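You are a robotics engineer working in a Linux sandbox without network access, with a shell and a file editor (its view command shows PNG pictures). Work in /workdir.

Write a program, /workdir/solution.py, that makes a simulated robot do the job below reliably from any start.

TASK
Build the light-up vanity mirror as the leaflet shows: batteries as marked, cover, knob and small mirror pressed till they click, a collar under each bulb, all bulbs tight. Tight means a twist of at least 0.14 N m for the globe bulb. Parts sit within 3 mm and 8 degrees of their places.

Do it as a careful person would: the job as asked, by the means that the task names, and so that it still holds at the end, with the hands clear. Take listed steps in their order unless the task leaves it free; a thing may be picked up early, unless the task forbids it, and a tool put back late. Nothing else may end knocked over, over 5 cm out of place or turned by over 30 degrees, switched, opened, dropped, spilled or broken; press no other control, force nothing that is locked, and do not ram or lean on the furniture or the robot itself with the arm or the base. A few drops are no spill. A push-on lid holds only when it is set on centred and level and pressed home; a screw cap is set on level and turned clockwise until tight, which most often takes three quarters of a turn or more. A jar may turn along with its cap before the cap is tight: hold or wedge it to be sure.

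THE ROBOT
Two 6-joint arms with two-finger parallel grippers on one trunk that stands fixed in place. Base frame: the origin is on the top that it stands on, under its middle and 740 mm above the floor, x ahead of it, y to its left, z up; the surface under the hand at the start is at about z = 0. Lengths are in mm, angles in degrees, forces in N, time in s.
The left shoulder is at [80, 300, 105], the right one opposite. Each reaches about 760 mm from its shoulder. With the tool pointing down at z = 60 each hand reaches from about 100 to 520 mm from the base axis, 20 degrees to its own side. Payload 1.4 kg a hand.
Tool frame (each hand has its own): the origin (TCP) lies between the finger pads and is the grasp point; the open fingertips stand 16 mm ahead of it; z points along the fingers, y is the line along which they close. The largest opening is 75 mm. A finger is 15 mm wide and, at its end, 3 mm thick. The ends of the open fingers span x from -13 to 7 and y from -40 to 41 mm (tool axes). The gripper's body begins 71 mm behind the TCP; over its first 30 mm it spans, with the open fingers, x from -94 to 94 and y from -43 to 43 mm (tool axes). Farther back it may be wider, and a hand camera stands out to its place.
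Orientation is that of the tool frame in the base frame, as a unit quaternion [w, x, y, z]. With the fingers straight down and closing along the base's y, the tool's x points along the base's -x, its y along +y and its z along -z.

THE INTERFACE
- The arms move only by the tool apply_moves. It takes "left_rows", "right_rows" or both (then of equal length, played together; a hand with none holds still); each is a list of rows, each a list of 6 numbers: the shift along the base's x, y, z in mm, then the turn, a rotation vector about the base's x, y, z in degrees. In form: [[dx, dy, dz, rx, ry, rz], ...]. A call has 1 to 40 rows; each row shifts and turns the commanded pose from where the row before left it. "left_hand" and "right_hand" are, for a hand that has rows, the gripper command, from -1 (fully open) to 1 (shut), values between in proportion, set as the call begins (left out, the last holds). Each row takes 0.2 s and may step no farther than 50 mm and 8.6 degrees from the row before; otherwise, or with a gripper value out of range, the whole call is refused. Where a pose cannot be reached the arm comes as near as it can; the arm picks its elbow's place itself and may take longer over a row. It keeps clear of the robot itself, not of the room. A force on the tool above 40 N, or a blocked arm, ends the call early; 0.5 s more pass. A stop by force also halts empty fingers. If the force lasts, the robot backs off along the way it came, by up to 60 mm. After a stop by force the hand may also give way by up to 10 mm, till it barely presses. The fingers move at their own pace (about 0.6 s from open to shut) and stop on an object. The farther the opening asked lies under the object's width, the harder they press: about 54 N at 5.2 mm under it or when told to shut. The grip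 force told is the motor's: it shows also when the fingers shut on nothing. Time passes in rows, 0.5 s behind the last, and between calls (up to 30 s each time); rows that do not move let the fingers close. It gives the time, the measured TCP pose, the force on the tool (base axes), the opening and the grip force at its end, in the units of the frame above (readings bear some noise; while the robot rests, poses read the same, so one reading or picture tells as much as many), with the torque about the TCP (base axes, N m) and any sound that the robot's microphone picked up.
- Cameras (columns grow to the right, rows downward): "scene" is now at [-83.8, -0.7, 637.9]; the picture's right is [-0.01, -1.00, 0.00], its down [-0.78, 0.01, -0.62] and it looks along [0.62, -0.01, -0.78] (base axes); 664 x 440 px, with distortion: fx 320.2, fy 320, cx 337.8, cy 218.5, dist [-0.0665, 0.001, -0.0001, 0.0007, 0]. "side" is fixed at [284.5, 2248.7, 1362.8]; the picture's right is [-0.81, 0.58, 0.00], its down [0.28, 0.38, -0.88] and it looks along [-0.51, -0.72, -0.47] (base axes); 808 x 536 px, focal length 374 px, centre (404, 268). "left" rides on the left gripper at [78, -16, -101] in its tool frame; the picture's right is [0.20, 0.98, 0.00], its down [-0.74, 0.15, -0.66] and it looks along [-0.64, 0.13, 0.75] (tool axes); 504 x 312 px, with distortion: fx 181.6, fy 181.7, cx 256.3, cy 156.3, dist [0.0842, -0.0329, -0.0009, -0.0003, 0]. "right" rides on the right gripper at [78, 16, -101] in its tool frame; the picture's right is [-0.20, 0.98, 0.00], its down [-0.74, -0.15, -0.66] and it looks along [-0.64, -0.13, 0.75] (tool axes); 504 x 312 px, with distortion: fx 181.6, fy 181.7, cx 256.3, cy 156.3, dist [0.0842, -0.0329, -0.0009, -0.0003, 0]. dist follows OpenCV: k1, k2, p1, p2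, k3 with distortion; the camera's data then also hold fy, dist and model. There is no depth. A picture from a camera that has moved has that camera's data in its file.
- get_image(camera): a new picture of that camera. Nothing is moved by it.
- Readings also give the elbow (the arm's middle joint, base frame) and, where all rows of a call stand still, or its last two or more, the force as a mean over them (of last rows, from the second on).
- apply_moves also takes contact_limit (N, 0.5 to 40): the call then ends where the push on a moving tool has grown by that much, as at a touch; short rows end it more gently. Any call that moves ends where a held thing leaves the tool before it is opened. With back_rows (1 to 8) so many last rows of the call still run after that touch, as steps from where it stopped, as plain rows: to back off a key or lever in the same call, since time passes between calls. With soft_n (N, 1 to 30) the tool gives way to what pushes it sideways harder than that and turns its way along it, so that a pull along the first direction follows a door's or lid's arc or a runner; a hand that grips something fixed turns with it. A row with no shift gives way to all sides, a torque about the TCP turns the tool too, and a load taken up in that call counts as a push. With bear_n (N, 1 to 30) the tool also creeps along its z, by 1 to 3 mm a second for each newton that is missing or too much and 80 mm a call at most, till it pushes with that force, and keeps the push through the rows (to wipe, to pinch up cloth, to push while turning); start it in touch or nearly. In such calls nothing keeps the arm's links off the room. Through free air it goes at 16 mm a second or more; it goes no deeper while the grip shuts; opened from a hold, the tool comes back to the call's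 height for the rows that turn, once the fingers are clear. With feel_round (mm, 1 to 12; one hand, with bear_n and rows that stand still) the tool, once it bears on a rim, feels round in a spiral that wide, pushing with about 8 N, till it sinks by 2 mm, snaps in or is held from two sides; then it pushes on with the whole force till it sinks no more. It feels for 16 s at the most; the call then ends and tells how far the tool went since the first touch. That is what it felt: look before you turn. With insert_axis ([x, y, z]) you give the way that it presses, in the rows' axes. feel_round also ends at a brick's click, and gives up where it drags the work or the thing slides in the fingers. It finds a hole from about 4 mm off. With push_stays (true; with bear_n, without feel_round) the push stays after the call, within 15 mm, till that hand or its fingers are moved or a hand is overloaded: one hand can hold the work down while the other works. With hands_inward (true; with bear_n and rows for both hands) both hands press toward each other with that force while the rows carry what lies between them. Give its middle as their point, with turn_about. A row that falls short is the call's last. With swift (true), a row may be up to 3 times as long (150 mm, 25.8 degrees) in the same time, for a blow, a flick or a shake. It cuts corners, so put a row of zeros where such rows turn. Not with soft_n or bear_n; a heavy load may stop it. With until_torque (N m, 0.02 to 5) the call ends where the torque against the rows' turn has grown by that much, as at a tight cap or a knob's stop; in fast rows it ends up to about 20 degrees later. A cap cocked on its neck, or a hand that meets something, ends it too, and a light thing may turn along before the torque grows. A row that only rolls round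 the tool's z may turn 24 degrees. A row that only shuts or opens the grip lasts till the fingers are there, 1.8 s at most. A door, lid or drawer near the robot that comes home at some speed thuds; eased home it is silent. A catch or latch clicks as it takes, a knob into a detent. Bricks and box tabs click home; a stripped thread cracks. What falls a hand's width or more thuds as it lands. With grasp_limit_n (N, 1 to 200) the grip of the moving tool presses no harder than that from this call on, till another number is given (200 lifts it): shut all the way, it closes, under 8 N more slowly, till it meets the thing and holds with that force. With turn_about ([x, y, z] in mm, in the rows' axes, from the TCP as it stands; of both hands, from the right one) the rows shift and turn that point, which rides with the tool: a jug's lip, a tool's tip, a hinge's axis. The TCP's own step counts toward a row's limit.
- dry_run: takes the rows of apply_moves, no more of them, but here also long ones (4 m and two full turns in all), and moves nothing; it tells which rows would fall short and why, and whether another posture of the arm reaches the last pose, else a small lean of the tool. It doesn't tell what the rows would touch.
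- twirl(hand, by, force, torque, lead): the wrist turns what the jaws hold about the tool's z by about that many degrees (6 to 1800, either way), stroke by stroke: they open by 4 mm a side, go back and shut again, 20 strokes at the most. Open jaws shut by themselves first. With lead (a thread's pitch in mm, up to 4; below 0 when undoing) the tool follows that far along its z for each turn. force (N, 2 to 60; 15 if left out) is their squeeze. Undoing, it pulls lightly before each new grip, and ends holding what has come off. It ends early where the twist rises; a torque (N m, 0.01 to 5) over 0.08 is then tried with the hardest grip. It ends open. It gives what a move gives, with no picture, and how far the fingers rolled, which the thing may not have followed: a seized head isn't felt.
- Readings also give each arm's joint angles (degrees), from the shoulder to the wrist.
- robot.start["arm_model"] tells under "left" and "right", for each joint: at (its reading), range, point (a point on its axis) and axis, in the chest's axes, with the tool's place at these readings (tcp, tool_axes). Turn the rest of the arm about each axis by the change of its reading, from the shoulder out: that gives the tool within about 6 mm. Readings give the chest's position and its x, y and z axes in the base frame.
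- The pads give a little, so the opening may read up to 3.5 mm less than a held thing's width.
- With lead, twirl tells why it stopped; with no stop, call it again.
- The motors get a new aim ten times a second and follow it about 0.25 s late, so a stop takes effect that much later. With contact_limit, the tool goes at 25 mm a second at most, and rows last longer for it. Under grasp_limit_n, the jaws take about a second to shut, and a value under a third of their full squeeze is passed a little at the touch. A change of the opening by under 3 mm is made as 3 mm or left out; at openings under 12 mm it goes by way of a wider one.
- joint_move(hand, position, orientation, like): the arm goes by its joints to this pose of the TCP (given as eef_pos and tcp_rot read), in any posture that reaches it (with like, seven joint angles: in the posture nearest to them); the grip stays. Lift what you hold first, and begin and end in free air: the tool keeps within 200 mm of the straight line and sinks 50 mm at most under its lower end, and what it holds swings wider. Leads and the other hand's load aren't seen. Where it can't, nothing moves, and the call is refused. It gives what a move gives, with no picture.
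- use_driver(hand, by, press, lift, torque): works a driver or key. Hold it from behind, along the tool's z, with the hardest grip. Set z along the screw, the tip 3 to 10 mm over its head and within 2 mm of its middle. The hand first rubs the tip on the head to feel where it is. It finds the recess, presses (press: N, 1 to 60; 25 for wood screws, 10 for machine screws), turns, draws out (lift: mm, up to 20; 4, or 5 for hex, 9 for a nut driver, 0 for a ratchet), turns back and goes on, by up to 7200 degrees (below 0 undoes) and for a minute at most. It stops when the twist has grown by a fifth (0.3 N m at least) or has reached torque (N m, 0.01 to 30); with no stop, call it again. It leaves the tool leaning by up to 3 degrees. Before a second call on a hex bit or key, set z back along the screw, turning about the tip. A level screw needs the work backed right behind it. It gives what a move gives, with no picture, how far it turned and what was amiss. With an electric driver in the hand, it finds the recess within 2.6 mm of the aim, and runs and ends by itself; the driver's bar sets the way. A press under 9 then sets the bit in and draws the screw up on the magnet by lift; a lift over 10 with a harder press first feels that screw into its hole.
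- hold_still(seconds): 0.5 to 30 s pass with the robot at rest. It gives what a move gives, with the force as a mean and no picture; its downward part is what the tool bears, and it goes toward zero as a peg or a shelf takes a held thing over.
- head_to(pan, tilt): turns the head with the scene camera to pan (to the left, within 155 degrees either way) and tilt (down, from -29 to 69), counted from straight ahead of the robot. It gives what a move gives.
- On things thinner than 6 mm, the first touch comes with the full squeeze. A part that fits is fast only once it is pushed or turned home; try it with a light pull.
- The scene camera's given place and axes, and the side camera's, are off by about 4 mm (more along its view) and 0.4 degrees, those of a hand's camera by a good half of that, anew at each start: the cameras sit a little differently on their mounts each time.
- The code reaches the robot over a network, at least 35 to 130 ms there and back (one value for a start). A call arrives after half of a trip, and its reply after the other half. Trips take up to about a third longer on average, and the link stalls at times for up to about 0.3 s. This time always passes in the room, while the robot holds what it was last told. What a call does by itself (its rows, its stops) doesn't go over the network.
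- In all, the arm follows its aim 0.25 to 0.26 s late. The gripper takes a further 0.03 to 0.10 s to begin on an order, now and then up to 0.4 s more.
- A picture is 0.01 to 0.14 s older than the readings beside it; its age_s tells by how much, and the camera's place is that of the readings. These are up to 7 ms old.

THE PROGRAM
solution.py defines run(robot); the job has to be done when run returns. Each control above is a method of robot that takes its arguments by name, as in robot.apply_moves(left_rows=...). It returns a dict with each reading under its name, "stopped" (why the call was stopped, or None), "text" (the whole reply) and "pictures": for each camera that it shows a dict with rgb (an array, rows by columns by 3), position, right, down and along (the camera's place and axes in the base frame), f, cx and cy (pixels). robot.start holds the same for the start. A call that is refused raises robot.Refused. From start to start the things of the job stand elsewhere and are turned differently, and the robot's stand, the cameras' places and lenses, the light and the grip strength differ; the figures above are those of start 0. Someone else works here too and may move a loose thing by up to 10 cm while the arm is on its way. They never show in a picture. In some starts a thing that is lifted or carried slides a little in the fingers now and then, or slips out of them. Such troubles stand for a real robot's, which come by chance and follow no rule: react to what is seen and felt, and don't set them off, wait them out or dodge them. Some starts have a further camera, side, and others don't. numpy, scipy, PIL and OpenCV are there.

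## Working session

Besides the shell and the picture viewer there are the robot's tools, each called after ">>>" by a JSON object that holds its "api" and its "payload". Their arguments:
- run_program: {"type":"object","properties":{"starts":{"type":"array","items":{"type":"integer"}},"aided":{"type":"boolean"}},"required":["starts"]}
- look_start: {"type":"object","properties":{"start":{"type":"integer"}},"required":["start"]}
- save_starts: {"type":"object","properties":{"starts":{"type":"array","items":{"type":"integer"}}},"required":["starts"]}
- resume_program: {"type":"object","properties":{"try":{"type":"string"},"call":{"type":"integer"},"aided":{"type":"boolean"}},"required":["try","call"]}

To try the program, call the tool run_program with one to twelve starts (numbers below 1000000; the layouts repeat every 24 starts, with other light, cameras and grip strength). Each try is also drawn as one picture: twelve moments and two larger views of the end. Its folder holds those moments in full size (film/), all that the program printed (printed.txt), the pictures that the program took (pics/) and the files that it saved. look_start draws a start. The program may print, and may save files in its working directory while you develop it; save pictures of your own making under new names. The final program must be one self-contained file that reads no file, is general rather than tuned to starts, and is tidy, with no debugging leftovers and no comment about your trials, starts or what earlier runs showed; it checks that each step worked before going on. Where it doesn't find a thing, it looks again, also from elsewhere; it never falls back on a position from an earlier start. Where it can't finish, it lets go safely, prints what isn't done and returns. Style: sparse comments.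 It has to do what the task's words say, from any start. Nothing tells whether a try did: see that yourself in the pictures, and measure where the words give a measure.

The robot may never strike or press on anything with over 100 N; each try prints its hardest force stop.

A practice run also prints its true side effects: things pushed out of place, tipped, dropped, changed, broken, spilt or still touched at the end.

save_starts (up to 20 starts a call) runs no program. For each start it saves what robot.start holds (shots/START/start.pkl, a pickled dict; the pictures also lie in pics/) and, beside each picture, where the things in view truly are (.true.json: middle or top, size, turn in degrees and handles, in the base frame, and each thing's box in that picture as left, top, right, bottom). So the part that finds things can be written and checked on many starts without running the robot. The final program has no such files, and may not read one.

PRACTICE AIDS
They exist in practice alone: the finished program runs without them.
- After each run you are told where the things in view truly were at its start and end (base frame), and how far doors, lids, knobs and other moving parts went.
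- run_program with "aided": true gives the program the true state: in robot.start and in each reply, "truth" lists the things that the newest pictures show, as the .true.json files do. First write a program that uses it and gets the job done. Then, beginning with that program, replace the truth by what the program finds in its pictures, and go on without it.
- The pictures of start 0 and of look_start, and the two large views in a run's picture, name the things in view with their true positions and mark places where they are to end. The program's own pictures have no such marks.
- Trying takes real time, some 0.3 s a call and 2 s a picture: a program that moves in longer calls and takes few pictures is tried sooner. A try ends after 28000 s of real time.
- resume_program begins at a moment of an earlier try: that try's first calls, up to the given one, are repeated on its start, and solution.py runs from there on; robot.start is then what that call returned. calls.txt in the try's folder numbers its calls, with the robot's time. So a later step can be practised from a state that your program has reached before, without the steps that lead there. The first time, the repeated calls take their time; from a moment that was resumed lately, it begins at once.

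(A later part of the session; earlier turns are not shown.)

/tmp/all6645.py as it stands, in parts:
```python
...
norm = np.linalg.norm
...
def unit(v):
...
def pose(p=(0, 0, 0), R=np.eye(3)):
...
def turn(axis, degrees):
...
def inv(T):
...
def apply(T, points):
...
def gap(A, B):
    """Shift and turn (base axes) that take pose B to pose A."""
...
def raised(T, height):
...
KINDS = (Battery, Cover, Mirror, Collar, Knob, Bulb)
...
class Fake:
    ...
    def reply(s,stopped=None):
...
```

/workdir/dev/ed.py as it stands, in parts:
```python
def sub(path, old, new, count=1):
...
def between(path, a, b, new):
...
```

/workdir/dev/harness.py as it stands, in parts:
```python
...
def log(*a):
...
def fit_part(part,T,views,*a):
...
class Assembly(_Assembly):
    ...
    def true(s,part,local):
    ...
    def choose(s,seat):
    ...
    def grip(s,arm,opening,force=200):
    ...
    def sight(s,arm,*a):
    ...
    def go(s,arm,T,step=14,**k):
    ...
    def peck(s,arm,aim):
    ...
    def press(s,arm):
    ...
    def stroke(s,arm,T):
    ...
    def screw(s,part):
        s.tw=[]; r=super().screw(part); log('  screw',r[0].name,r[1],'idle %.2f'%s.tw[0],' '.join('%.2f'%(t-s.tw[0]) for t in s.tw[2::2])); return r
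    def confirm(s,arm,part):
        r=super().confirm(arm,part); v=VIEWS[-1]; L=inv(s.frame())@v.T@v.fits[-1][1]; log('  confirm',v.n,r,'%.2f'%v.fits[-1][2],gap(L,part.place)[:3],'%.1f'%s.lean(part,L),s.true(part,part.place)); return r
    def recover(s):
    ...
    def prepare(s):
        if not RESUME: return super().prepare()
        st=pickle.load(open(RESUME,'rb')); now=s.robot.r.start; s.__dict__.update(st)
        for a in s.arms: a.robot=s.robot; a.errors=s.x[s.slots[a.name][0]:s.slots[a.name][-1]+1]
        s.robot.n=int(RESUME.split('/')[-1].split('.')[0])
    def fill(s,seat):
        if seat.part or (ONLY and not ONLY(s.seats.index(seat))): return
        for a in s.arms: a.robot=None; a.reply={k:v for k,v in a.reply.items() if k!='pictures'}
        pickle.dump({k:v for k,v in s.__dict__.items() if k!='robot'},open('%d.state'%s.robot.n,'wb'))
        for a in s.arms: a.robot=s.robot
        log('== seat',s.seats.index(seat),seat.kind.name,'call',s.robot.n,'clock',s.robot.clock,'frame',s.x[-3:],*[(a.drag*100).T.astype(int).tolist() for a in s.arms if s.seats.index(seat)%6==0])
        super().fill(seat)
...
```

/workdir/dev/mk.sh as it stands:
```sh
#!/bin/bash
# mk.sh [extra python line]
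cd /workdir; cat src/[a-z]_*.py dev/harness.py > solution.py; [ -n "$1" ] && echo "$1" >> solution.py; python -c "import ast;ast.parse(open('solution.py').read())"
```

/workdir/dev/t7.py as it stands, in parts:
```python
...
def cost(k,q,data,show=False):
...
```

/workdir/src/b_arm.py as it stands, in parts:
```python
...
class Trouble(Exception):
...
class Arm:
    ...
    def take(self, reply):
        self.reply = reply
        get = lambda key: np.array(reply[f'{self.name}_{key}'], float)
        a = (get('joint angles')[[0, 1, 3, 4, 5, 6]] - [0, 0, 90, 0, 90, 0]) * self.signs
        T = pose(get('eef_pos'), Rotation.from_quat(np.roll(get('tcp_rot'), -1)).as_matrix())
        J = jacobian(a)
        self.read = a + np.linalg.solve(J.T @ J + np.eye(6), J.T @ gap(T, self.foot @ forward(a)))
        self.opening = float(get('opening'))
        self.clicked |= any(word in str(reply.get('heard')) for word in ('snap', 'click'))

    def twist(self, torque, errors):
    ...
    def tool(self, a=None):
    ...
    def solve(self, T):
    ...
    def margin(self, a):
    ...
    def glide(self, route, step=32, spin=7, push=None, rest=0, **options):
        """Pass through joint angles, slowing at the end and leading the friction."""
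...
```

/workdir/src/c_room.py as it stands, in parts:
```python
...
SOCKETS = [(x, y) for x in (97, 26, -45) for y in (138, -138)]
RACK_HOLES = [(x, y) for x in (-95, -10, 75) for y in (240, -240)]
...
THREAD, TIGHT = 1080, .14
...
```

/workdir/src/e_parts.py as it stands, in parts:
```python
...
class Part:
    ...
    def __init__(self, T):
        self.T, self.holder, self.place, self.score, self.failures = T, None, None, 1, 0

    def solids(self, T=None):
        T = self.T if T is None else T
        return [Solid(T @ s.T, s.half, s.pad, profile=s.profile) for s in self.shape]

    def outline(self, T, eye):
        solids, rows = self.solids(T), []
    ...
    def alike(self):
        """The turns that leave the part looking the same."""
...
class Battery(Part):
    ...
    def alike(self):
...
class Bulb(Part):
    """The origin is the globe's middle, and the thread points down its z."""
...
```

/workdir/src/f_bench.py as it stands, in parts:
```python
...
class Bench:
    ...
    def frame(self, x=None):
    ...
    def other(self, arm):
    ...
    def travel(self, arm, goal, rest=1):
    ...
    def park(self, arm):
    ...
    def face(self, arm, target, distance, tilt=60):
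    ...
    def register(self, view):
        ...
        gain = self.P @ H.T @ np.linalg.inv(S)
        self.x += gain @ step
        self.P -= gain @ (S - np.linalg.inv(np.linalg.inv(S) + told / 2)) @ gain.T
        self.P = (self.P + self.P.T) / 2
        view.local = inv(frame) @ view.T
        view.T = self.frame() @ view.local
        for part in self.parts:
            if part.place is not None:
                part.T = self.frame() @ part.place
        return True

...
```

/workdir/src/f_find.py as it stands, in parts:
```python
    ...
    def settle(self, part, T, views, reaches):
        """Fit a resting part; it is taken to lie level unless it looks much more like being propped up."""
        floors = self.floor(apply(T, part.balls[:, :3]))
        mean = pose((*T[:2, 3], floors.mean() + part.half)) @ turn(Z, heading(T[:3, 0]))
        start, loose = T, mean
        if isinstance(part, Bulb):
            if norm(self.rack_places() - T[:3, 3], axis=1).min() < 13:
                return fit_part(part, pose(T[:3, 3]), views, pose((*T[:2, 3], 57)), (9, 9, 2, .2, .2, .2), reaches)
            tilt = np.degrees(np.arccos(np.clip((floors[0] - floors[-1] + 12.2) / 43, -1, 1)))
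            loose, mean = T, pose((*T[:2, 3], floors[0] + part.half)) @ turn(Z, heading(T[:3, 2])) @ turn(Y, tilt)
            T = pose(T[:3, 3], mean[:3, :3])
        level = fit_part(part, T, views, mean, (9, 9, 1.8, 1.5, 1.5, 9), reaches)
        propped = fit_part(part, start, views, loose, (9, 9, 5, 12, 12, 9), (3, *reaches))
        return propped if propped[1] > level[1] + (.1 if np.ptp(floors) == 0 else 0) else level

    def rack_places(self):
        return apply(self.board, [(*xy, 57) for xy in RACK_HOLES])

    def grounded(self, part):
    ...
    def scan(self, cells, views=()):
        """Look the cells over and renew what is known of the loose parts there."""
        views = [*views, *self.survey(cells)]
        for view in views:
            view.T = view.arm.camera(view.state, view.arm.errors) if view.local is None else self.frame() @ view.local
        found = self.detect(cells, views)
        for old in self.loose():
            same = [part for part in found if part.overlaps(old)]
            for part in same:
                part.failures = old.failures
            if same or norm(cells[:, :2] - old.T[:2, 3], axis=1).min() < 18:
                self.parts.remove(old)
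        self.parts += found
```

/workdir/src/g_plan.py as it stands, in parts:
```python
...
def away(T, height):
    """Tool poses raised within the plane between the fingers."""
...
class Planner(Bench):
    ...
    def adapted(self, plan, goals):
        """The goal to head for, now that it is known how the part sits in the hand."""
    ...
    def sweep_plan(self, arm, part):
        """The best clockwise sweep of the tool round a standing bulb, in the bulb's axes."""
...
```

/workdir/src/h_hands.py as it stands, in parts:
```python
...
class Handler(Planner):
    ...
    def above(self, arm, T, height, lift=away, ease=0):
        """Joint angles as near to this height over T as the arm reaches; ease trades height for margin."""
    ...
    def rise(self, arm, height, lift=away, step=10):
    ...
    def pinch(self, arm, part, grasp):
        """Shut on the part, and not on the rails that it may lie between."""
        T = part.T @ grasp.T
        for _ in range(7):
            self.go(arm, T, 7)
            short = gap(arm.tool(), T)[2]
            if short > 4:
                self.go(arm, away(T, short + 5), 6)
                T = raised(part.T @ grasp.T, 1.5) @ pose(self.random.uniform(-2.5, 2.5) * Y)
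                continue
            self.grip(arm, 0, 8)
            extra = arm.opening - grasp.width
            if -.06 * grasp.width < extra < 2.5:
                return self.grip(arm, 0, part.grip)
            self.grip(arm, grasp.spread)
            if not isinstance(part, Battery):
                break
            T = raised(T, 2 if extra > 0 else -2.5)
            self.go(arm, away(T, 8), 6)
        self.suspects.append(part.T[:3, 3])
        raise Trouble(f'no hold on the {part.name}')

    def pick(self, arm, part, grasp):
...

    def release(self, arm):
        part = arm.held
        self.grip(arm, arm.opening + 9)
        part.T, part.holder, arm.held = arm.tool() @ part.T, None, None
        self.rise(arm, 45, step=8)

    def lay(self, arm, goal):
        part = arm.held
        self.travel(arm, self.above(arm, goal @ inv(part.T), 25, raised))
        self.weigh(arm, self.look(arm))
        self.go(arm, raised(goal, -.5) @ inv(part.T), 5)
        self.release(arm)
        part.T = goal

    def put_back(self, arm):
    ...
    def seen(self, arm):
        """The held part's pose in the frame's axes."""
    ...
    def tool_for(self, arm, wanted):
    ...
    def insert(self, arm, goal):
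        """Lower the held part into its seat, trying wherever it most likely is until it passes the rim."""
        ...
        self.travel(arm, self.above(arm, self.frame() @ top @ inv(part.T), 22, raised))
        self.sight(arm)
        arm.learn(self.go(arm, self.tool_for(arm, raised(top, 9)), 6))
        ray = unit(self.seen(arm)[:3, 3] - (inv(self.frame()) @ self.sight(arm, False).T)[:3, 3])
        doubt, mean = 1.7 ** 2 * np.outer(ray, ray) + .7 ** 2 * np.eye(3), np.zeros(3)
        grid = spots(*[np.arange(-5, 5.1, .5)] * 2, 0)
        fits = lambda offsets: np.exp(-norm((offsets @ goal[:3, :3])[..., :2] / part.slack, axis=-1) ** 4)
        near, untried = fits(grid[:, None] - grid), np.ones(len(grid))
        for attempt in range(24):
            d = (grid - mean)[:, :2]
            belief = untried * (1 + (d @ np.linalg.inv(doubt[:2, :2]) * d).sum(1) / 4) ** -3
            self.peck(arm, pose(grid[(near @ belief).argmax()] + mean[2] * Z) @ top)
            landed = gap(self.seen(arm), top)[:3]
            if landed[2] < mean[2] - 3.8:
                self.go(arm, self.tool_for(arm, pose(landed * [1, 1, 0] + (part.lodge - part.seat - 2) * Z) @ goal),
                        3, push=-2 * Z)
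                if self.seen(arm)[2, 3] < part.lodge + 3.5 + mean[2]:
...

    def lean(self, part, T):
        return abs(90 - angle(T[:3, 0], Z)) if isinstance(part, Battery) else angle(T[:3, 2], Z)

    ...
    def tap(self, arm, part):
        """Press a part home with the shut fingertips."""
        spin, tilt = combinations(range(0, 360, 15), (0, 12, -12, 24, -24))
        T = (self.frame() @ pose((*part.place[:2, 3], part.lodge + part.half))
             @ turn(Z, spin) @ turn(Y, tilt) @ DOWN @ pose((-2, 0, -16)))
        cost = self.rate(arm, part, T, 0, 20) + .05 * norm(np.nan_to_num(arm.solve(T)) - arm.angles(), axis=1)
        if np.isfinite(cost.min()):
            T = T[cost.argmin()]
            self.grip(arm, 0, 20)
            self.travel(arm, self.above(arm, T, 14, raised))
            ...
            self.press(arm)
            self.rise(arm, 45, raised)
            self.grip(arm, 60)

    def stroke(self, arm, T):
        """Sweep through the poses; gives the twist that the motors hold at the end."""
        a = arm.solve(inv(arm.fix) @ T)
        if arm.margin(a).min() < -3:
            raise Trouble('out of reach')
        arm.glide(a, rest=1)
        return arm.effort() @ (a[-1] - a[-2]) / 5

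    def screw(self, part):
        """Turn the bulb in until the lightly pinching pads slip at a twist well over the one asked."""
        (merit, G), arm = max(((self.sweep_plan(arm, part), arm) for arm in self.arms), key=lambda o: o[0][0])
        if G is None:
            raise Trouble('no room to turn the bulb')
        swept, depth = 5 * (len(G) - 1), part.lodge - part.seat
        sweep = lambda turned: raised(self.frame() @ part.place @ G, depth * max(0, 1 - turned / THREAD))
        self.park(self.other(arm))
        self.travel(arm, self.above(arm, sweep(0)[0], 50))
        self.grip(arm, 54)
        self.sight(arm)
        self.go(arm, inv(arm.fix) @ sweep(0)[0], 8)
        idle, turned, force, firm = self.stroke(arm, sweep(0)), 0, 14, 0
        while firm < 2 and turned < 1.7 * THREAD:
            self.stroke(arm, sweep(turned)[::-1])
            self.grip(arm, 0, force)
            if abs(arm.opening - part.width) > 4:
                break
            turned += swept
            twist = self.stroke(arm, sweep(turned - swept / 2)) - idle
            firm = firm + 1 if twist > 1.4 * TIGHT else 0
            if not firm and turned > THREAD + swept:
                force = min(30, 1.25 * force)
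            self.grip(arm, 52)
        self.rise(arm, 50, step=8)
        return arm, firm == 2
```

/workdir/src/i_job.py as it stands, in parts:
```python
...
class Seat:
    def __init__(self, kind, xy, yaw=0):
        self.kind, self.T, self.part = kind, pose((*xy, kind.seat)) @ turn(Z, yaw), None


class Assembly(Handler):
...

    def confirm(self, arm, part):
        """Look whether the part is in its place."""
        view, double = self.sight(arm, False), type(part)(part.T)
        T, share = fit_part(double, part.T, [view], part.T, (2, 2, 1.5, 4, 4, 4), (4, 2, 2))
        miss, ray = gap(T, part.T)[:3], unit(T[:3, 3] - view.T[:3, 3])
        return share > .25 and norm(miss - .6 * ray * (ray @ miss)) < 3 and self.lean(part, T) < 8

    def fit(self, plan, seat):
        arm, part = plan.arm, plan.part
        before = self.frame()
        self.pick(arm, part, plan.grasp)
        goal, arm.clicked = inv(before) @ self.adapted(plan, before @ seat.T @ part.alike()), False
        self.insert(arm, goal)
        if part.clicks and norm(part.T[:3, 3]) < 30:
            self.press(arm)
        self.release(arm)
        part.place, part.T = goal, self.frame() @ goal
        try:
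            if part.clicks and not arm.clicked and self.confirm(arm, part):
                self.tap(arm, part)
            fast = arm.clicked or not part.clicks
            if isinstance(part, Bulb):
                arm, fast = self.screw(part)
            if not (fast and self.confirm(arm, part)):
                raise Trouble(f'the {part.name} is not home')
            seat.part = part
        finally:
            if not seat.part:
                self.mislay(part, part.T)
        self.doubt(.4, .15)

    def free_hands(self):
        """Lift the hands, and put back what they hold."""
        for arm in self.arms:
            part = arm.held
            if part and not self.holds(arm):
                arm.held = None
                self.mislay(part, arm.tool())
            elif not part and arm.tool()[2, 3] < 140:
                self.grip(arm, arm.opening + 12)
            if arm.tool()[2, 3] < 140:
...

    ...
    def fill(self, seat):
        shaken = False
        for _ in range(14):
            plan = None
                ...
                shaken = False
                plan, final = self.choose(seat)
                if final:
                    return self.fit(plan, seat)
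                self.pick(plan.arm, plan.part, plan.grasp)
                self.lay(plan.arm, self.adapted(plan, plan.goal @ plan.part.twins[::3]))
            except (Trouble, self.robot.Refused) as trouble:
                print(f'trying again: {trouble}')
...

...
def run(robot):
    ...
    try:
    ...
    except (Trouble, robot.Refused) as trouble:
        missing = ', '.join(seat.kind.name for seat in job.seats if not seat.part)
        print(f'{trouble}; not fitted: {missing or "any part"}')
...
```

```bash
cd /workdir; cat > /tmp/e.py <<'E'
exec(open('/workdir/dev/ed.py').read())
between('h_hands.py','    def stroke(self',None,'''    def stroke(self, arm, T):
        """Sweep through the poses; gives the twist that the wrist holds at the end."""
        a = arm.solve(inv(arm.fix) @ T)
        if arm.margin(a).min() < -3:
            raise Trouble('out of reach')
        arm.glide(a, rest=1)
        return arm.reply[f'{arm.name}_wrist_torque'][2]

    def screw(self, part):
        """Turn the bulb in until the pinching pads slip at a twist well over the one asked."""
        (merit, G), arm = max(((self.sweep_plan(arm, part), arm) for arm in self.arms), key=lambda o: o[0][0])
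        if G is None:
            raise Trouble('no room to turn the bulb')
        sweep = lambda: self.frame() @ part.sitting() @ G
        self.park(self.other(arm))
        self.travel(arm, self.above(arm, sweep()[0], 50))
        self.grip(arm, 54)
        self.sight(arm)
        self.go(arm, inv(arm.fix) @ sweep()[0], 8)
        idle, force, firm = np.clip(self.stroke(arm, sweep()), 0, .08), 19, 0
        while firm < 2 and part.turned < 2 * THREAD:
            self.sight(arm, False)
            self.stroke(arm, sweep()[::-1])
            self.grip(arm, 0, force)
            if abs(arm.opening - part.width) > 4:
                raise Trouble('no hold on the bulb')
            part.turned += 5 * (len(G) - 1)
            twist = self.stroke(arm, sweep()) - idle
            firm = firm + 1 if twist > 1.3 * TIGHT and part.turned > THREAD else 0
            if not firm and part.turned > 1.15 * THREAD:
                force = min(32, 1.2 * force)
            self.grip(arm, 52)
        self.rise(arm, 50, step=8)
        return arm, firm == 2
''')
between('h_hands.py','        for attempt in range(24):','    def lean','''        for attempt in range(20):
            d = (grid - mean)[:, :2]
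            belief = untried * (1 + (d @ np.linalg.inv(doubt[:2, :2]) * d).sum(1) / 4) ** -3
            self.peck(arm, pose(grid[(near @ belief).argmax()] + mean[2] * Z) @ top)
            landed = gap(self.seen(arm), top)[:3]
            if landed[2] < mean[2] - 2.6:
                self.go(arm, self.tool_for(arm, pose(landed * [1, 1, 0] + (part.lodge - part.seat - 2) * Z) @ goal),
                        3, push=-2 * Z)
                self.sight(arm, False)
                if self.seen(arm)[2, 3] < part.lodge + 3.5 + max(0, mean[2]):
                    break
                self.go(arm, self.tool_for(arm, pose(landed * [1, 1, 0] + 4 * Z) @ top), 4)
            elif attempt == 0:
                gain = doubt[2] / (doubt[2, 2] + .6 ** 2)
                mean, doubt = gain * np.clip(landed[2], -1.5, 4), doubt - np.outer(gain, doubt[2])
            untried *= 1 - .75 * fits(grid - landed)
            if attempt % 5 == 4:
                self.go(arm, self.tool_for(arm, raised(top, 12)), 6)
                self.sight(arm)
        else:
            raise Trouble(f'the {part.name} does not go in')
        if self.lean(part, self.seen(arm)) > 9:
            raise Trouble(f'the {part.name} has turned in the fingers')

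''')
sub('h_hands.py','''                self.go(arm, away(T, short + 5), 6)
''','''                self.snags.append(T)
                self.go(arm, away(T, short + 5), 6)
                if attempt > 2:
                    break
''')
sub('h_hands.py','''        for _ in range(7):
            self.go(arm, T, 7)''','''        for attempt in range(7):
            self.go(arm, T, 7)''')
sub('e_parts.py','''        self.T, self.holder, self.place, self.score, self.failures = T, None, None, 1, 0
''','''        self.T, self.holder, self.place, self.score, self.failures = T, None, None, 1, 0
        self.turned, self.fast = 0, False

    def sitting(self):
        """The pose on the frame as far as it has been pressed or turned home."""
        return raised(self.place, (self.lodge - self.seat) * max(0, 1 - self.turned / THREAD - self.fast))
''')
sub('f_bench.py','''                part.T = self.frame() @ part.place
''','''                part.T = self.frame() @ part.sitting()
''')
sub('b_arm.py','''        self.clicked |= any(word in str(reply.get('heard')) for word in ('snap', 'click'))
''','''        heard = str(reply.get('heard'))
        self.clicked = 'snap' in heard or 'click' in heard or self.clicked and 'pop' not in heard
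''')
sub('f_find.py','''            if norm(self.rack_places() - T[:3, 3], axis=1).min() < 13:
                return fit_part(part, pose(T[:3, 3]), views, pose((*T[:2, 3], 57)), (9, 9, 2, .2, .2, .2), reaches)
''','''            for stand in self.stands():
                if norm(stand - T[:3, 3]) < 13:
                    mean = pose((*T[:2, 3], stand[2]))
                    return fit_part(part, pose(T[:3, 3]), views, mean, (9, 9, 2, .2, .2, .2), reaches)
''')
sub('f_find.py','''    def rack_places(self):
        return apply(self.board, [(*xy, 57) for xy in RACK_HOLES])
''','''    def stands(self):
        """Where the globe of a loose, upright bulb can be."""
        return np.vstack([apply(self.board, [(*xy, 57) for xy in RACK_HOLES]),
                          apply(self.frame(), [(*xy, Bulb.lodge) for xy in SOCKETS])])
''')
sub('f_find.py','self.rack_places()','self.stands()')
sub('f_find.py','''        self.parts += found
''','''        self.parts += found
        for kind in KINDS:
            same = sorted((p for p in self.parts if type(p) is kind), key=lambda p: -p.score - (p.place is not None))
            self.parts = [p for p in self.parts if p not in same[kind.count:] or p.score > .45]
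''')
between('i_job.py','    def confirm','    def free_hands','''    def confirm(self, arm, part):
        """Look whether the part is in its seat, from other sides too before denying it."""
        for attempt in range(3):
            if not attempt or self.face(arm, part.T[:3, 3] + self.random.normal(0, 10, 3), (150, 260), 45):
                view = self.sight(arm, False)
                T, share = fit_part(type(part)(part.T), part.T, [view], part.T, (2, 2, 1.5, 4, 4, 4), (4, 2, 2))
                miss, ray = gap(T, part.T)[:3], unit(T[:3, 3] - view.T[:3, 3])
                if share > .33 and norm(miss - .6 * ray * (ray @ miss)) < 3 and self.lean(part, T) < 8:
                    return True
        return False

    def fit(self, plan, seat):
        arm, part = plan.arm, plan.part
        before = self.frame()
        self.pick(arm, part, plan.grasp)
        goal, arm.clicked = inv(before) @ self.adapted(plan, before @ seat.T @ part.alike()), False
        self.insert(arm, goal)
        if part.clicks and norm(part.T[:3, 3]) < 30:
            self.press(arm)
        self.let_go(arm)
        seat.part, seat.arm, part.place, part.fast, part.turned = part, arm, goal, arm.clicked, 0
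        part.T = self.frame() @ part.sitting()
        self.doubt(.4, .15)
        self.rise(arm, 45, step=8)

    def secure(self, seat):
        """Press or turn the part home, unless it has clicked; what stays loose is taken up anew."""
        arm, part = seat.arm, seat.part
        if not part.fast and self.confirm(arm, part):
            if isinstance(part, Bulb):
                arm, tight = self.screw(part)
                part.fast = tight and self.confirm(arm, part)
            else:
                part.fast = not part.clicks or self.tap(arm, part) or self.tap(arm, part)
        if not part.fast:
            seat.part, part.place = None, None
            part.failures += 1
            self.suspects.append(part.T[:3, 3])
            raise Trouble(f'the {part.name} is not home')

''')
sub('i_job.py','''        self.kind, self.T, self.part = kind, pose((*xy, kind.seat)) @ turn(Z, yaw), None
''','''        self.kind, self.T = kind, pose((*xy, kind.seat)) @ turn(Z, yaw)
        self.part = self.arm = None

    def done(self):
        return self.part is not None and self.part.fast
''')
sub('i_job.py','''                plan, final = self.choose(seat)
                if final:
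                    return self.fit(plan, seat)
                self.pick(plan.arm, plan.part, plan.grasp)
                self.lay(plan.arm, self.adapted(plan, plan.goal @ plan.part.twins[::3]))
''','''                if seat.part:
                    return self.secure(seat)
                plan, final = self.choose(seat)
                if final:
                    self.fit(plan, seat)
                else:
                    self.pick(plan.arm, plan.part, plan.grasp)
                    self.lay(plan.arm, self.adapted(plan, plan.goal @ plan.part.twins[::3]))
''')
sub('i_job.py','for _ in range(14):','for _ in range(20):')
sub('i_job.py','if not seat.part)','if not seat.done())')
sub('h_hands.py','''    def release(self, arm):
        part = arm.held
        self.grip(arm, arm.opening + 9)
        part.T, part.holder, arm.held = arm.tool() @ part.T, None, None
        self.rise(arm, 45, step=8)
''','''    def let_go(self, arm):
        part = arm.held
        self.grip(arm, arm.opening + 9)
        part.T, part.holder, arm.held = arm.tool() @ part.T, None, None
''')
sub('h_hands.py','''        self.release(arm)
        part.T = goal
''','''        self.let_go(arm)
        part.T = goal
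        self.rise(arm, 45, step=8)
''')
sub('h_hands.py','''        self.release(arm)
        self.suspects.append(place[:3, 3])
''','''        self.let_go(arm)
        self.suspects.append(place[:3, 3])
        self.rise(arm, 45, step=8)
''')
sub('h_hands.py','''        if np.isfinite(cost.min()):
            T = T[cost.argmin()]
''','''        arm.clicked = False
        if np.isfinite(cost.min()):
            T = T[cost.argmin()]
''')
sub('h_hands.py','''            self.grip(arm, 60)
''','''            self.grip(arm, 60)
        return arm.clicked
''')
sub('h_hands.py','"""Press a part home with the shut fingertips."""','"""Press a part with the shut fingertips; tells whether it clicked."""')
h='/workdir/dev/harness.py'
sub(h,"log('  screw',r[0].name,r[1],'idle %.2f'%s.tw[0],' '.join('%.2f'%(t-s.tw[0]) for t in s.tw[2::2])); return r","log('  screw',r[0].name,r[1],part.turned,'idle %.2f'%s.tw[0],' '.join('%.0f'%(100*t) for t in s.tw[2::2]),s.true(part,part.place)); return r")
sub(h,"gap(L,part.place)[:3]","gap(L,part.sitting())[:3]")
sub(h,"        s.robot.n=int(","""        s.snags=getattr(s,'snags',[])
        for p in s.parts:
            if not hasattr(p,'fast'): p.fast=p.place is not None; p.turned=0
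        s.robot.n=int(""")
sub(h,"if seat.part or (ONLY","if seat.done() or (ONLY")
E
python /tmp/e.py; dev/mk.sh; sed -n '/def fill/,$p' src/i_job.py | head -40; (python dev/p1.py "range(0,12)" > /tmp/pa.txt 2>&1 &  python dev/p1.py "range(12,24)" > /tmp/pb.txt 2>&1; wait); cat /tmp/pa.txt /tmp/pb.txt | cut -c1-700
```

```text
    def fill(self, seat):
        shaken = False
        for _ in range(20):
            plan = None
            try:
                if shaken:
                    self.recover()
                shaken = False
                if seat.part:
                    return self.secure(seat)
                plan, final = self.choose(seat)
                if final:
                    self.fit(plan, seat)
                else:
                    self.pick(plan.arm, plan.part, plan.grasp)
                    self.lay(plan.arm, self.adapted(plan, plan.goal @ plan.part.twins[::3]))
            except (Trouble, self.robot.Refused) as trouble:
                print(f'trying again: {trouble}')
                shaken = True
                if plan:
                    plan.part.failures += 1
        raise Trouble(f'the {seat.kind.name} could not be fitted')

    def finish(self):
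        for _ in range(3):
            with contextlib.suppress(Trouble, self.robot.Refused):
                self.free_hands()
                for arm in self.arms:
                    self.park(arm)
                return


def run(robot):
    job = Assembly(robot)
    try:
        job.prepare()
        for seat in job.seats:
            job.fill(seat)
        print('the mirror is built')
    except (Trouble, robot.Refused) as trouble:
0 48s Bat~R24[34](10,10):R19[34](10,10) Bat~R21[34](0,0):L18[34](0,0) Bul~L44[24](14,0):L28[60](33,40)s155/9 Bul~R30[60](14,0):R26[60](33,40)s155/9 Bul~L41[49](14,0):L26[60](33,40)s155/9 Bul~R31[60](5,15):R26[60](38,35)s155/9
1 29s Bat~R23[34](0,10):L21[34](10,0) Bul~L47[49](0,0):L30[60](33,40)s155/9 Bul~L44[49](0,0):L29[60](38,35)s155/9 Bul~R36[60](14,15):L32[60](23,50)s155/9
2 49s Cov:R34[50](20,20) Bul~L37[60](14,0):R33[60](28,45)s155/9 Bul:R39[50](3,50)s155/9 Bul~R44[24](0,0):R27[60](38,35)s155/9 Bul~R33[60](14,14):R27[60](33,40)s155/9
3 34s Bat:R34[34](0,20) Bul:L37[60](27,50)s155/25 Bul~L32[60](14,14):L28[60](33,40)s155/9 Bul~R40[49](14,15):R26[60](38,35)s155/9
4 52s Bat~R23[34](0,10):L23[34](0,0) Bat!~R90[70](20,0):L42[34](0,0) Bul:R43[50](22,45)s155/0 Bul~R36[49](4,15):R26[60](38,35)s155/9
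5 29s Bul~L32[60](14,0):L27[60](33,40)s155/9 Bul:R34[60](23,55)s155/9 Bul~R53[24](20,19):L29[60](23,50)s155/9 Bul~R30[60](14,0):R26[60](38,35)s155/9
6 39s Bat~R20[34](0,0):L19[34](0,0) Bul~L33[60](0,0):L29[60](38,35)s155/17 Bul~L47[24](14,15):L27[60](33,40)s155/9 Bul~R41[49](14,14):R27[60](33,40)s155/9
7 17s Bat:R33[34](22,20) Col~R9[64](10,10):L4[64](0,0) Bul:R36[60](24,50)s155/9 Bul~L36[60](14,14):R29[60](23,50)s155/9
8 30s Bat~R38[70](0,0):L23[34](0,0) Bul~L46[24](0,0):L29[60](33,40)s155/9 Bul:R34[60](27,50)s155/9 Bul~L32[60](14,14):L27[60](38,35)s155/9 Bul~R44[49](14,0):R26[60](33,40)s155/9
9 39s Bat~R55[25](10,10):L19[34](0,0) Bul~L33[60](14,0):L28[60](33,40)s155/9 Bul~R44[24](0,14):R27[60](33,40)s155/17 Bul~L30[60](0,0):L26[60](33,40)s155/9 Bul~R44[60](28,28):R30[60](18,55)s155/9
10 43s Bat~R31[70](0,0):R18[34](10,14) Bat~R20[34](0,0):L18[34](0,0) Bul:R36[60](32,45)s155/9 Bul~L45[49](14,15):R31[60](18,55)s155/9 Bul~L35[60](20,15):L26[60](33,40)s155/9 Bul~L35[60](14,0):L31[60](23,50)s155/9
11 48s Bat~R20[34](0,0):L17[34](0,0) Col~R11[64](0,0):L4[64](0,0) Bul~R31[60](0,0):R27[60](33,40)s140/25 Bul~R31[60](14,14):R26[60](33,40)s155/17 Bul~L32[60](19,0):L26[60](33,40)s155/9 Bul~L40[60](14,15):L29[60](28,45)s155/9
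12 45s Bat~R23[34](0,10):L23[34](0,0) Bul~R33[60](14,0):R27[60](38,35)s155/17 Bul~L38[49](0,0):L28[60](33,40)s155/9 Bul~R30[60](14,0):R26[60](38,35)s155/9 Bul~L33[60](14,15):L27[60](33,40)s155/0 Bul~L38[60](14,19):R30[60](18,55)s155/9
13 15s Bat:R43[34](10,20) Cov:L35[50](20,20) Bul:R34[50](2,45)s155/9 Bul~L31[60](14,0):L27[60](33,40)s155/9
14 75s Bat~R30[25](0,0):L17[34](0,0) Bul~R35[60](14,0):R27[60](33,40)s135/25 Bul~L30[60](0,0):L28[60](33,40)s155/9 Bul:L39[50](29,45)s155/17 Bul~L39[49](14,14):L26[60](38,35)s155/9 Bul~R48[24](20,15):R26[60](33,40)s155/9
15 28s Bat~R20[34](0,0):L19[34](0,0) Bul:L35[60](23,55)s155/9 Bul~R56[49](20,15):L30[60](23,50)s155/9 Bul~R40[49](14,0):R27[60](33,40)s155/9
16 44s Bat~R25[34](10,10):L17[34](0,0) Bul~L34[60](14,0):L30[60](38,35)s155/9 Bul~L48[49](29,0):L28[60](33,40)s155/9 Bul~R53[24](20,14):R26[60](38,35)s155/9 Bul~L30[60](5,15):L26[60](33,40)s155/9 Bul~R38[49](14,0):R26[60](38,35)s155/9
17 39s Bat~R47[70](0,0):L19[34](0,0) Bul~L41[60](28,28):R27[60](33,40)s155/9 Bul~L33[60](0,0):L32[60](33,40)s155/9 Bul~L30[60](0,0):R26[60](33,40)s155/9 Bul~L36[60](14,15):L28[60](33,40)s155/9 Bul~L36[60](14,0):L28[60](33,40)s155/9
18 6s Bat~L28[70](0,0):L15[34](10,10) Cov!!!!FAIL[array([389., 928.])] Bul:L34[60](32,45)s150/17
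19 40s Bat~R23[34](0,10):R22[34](14,14) Bul~L43[24](0,0):L28[60](33,40)s155/9 Bul~R30[60](14,0):R26[60](38,35)s155/9 Bul~L30[60](14,0):L26[60](38,35)s155/9 Bul~R29[60](5,15):R26[60](38,35)s155/9
20 56s Bat~R23[34](0,0):R18[34](10,10) Bat~R20[34](0,0):L18[34](0,0) Bul~L32[60](5,15):L27[60](33,40)s155/9 Bul~R31[60](14,0):R26[60](38,35)s155/9 Bul~L41[49](20,15):L26[60](33,40)s155/9 Bul~R54[24](14,15):R26[60](33,40)s155/9
21 61s Bat~R26[34](10,10):L19[34](0,0) Bat~R32[70](0,0):L17[34](0,0) Bul:R35[60](29,45)s155/9 Bul:L39[50](29,45)s155/9 Bul~L55[24](14,14):L26[60](38,35)s155/9 Bul~L42[60](5,15):R30[60](18,55)s155/9
22 38s Bat~R33[34](22,20):L18[34](10,0) Bul~L47[49](14,0):L30[60](38,35)s155/9 Bul~R46[60](14,15):R34[60](18,55)s140/25 Bul~L52[24](0,0):L28[60](33,40)s155/9 Bul~L33[60](0,0):L30[60](38,35)s155/17 Bul~R46[49](20,15):L32[60](18,55)s155/9
23 39s Cov:L76[50](30,30) Col!!!!FAIL[array([461., 849.])] Bul~L48[24](0,0):L31[60](33,40)s125/25 Bul~L34[60](0,0):L27[60](33,40)s155/9 Bul~L33[60](0,0):L30[60](33,40)s150/17 Bul!!!!FAIL[array([480., 798.])]
```

```bash
cd /workdir; dev/mk.sh "MAXT=10"
```

```text
(no output)
```

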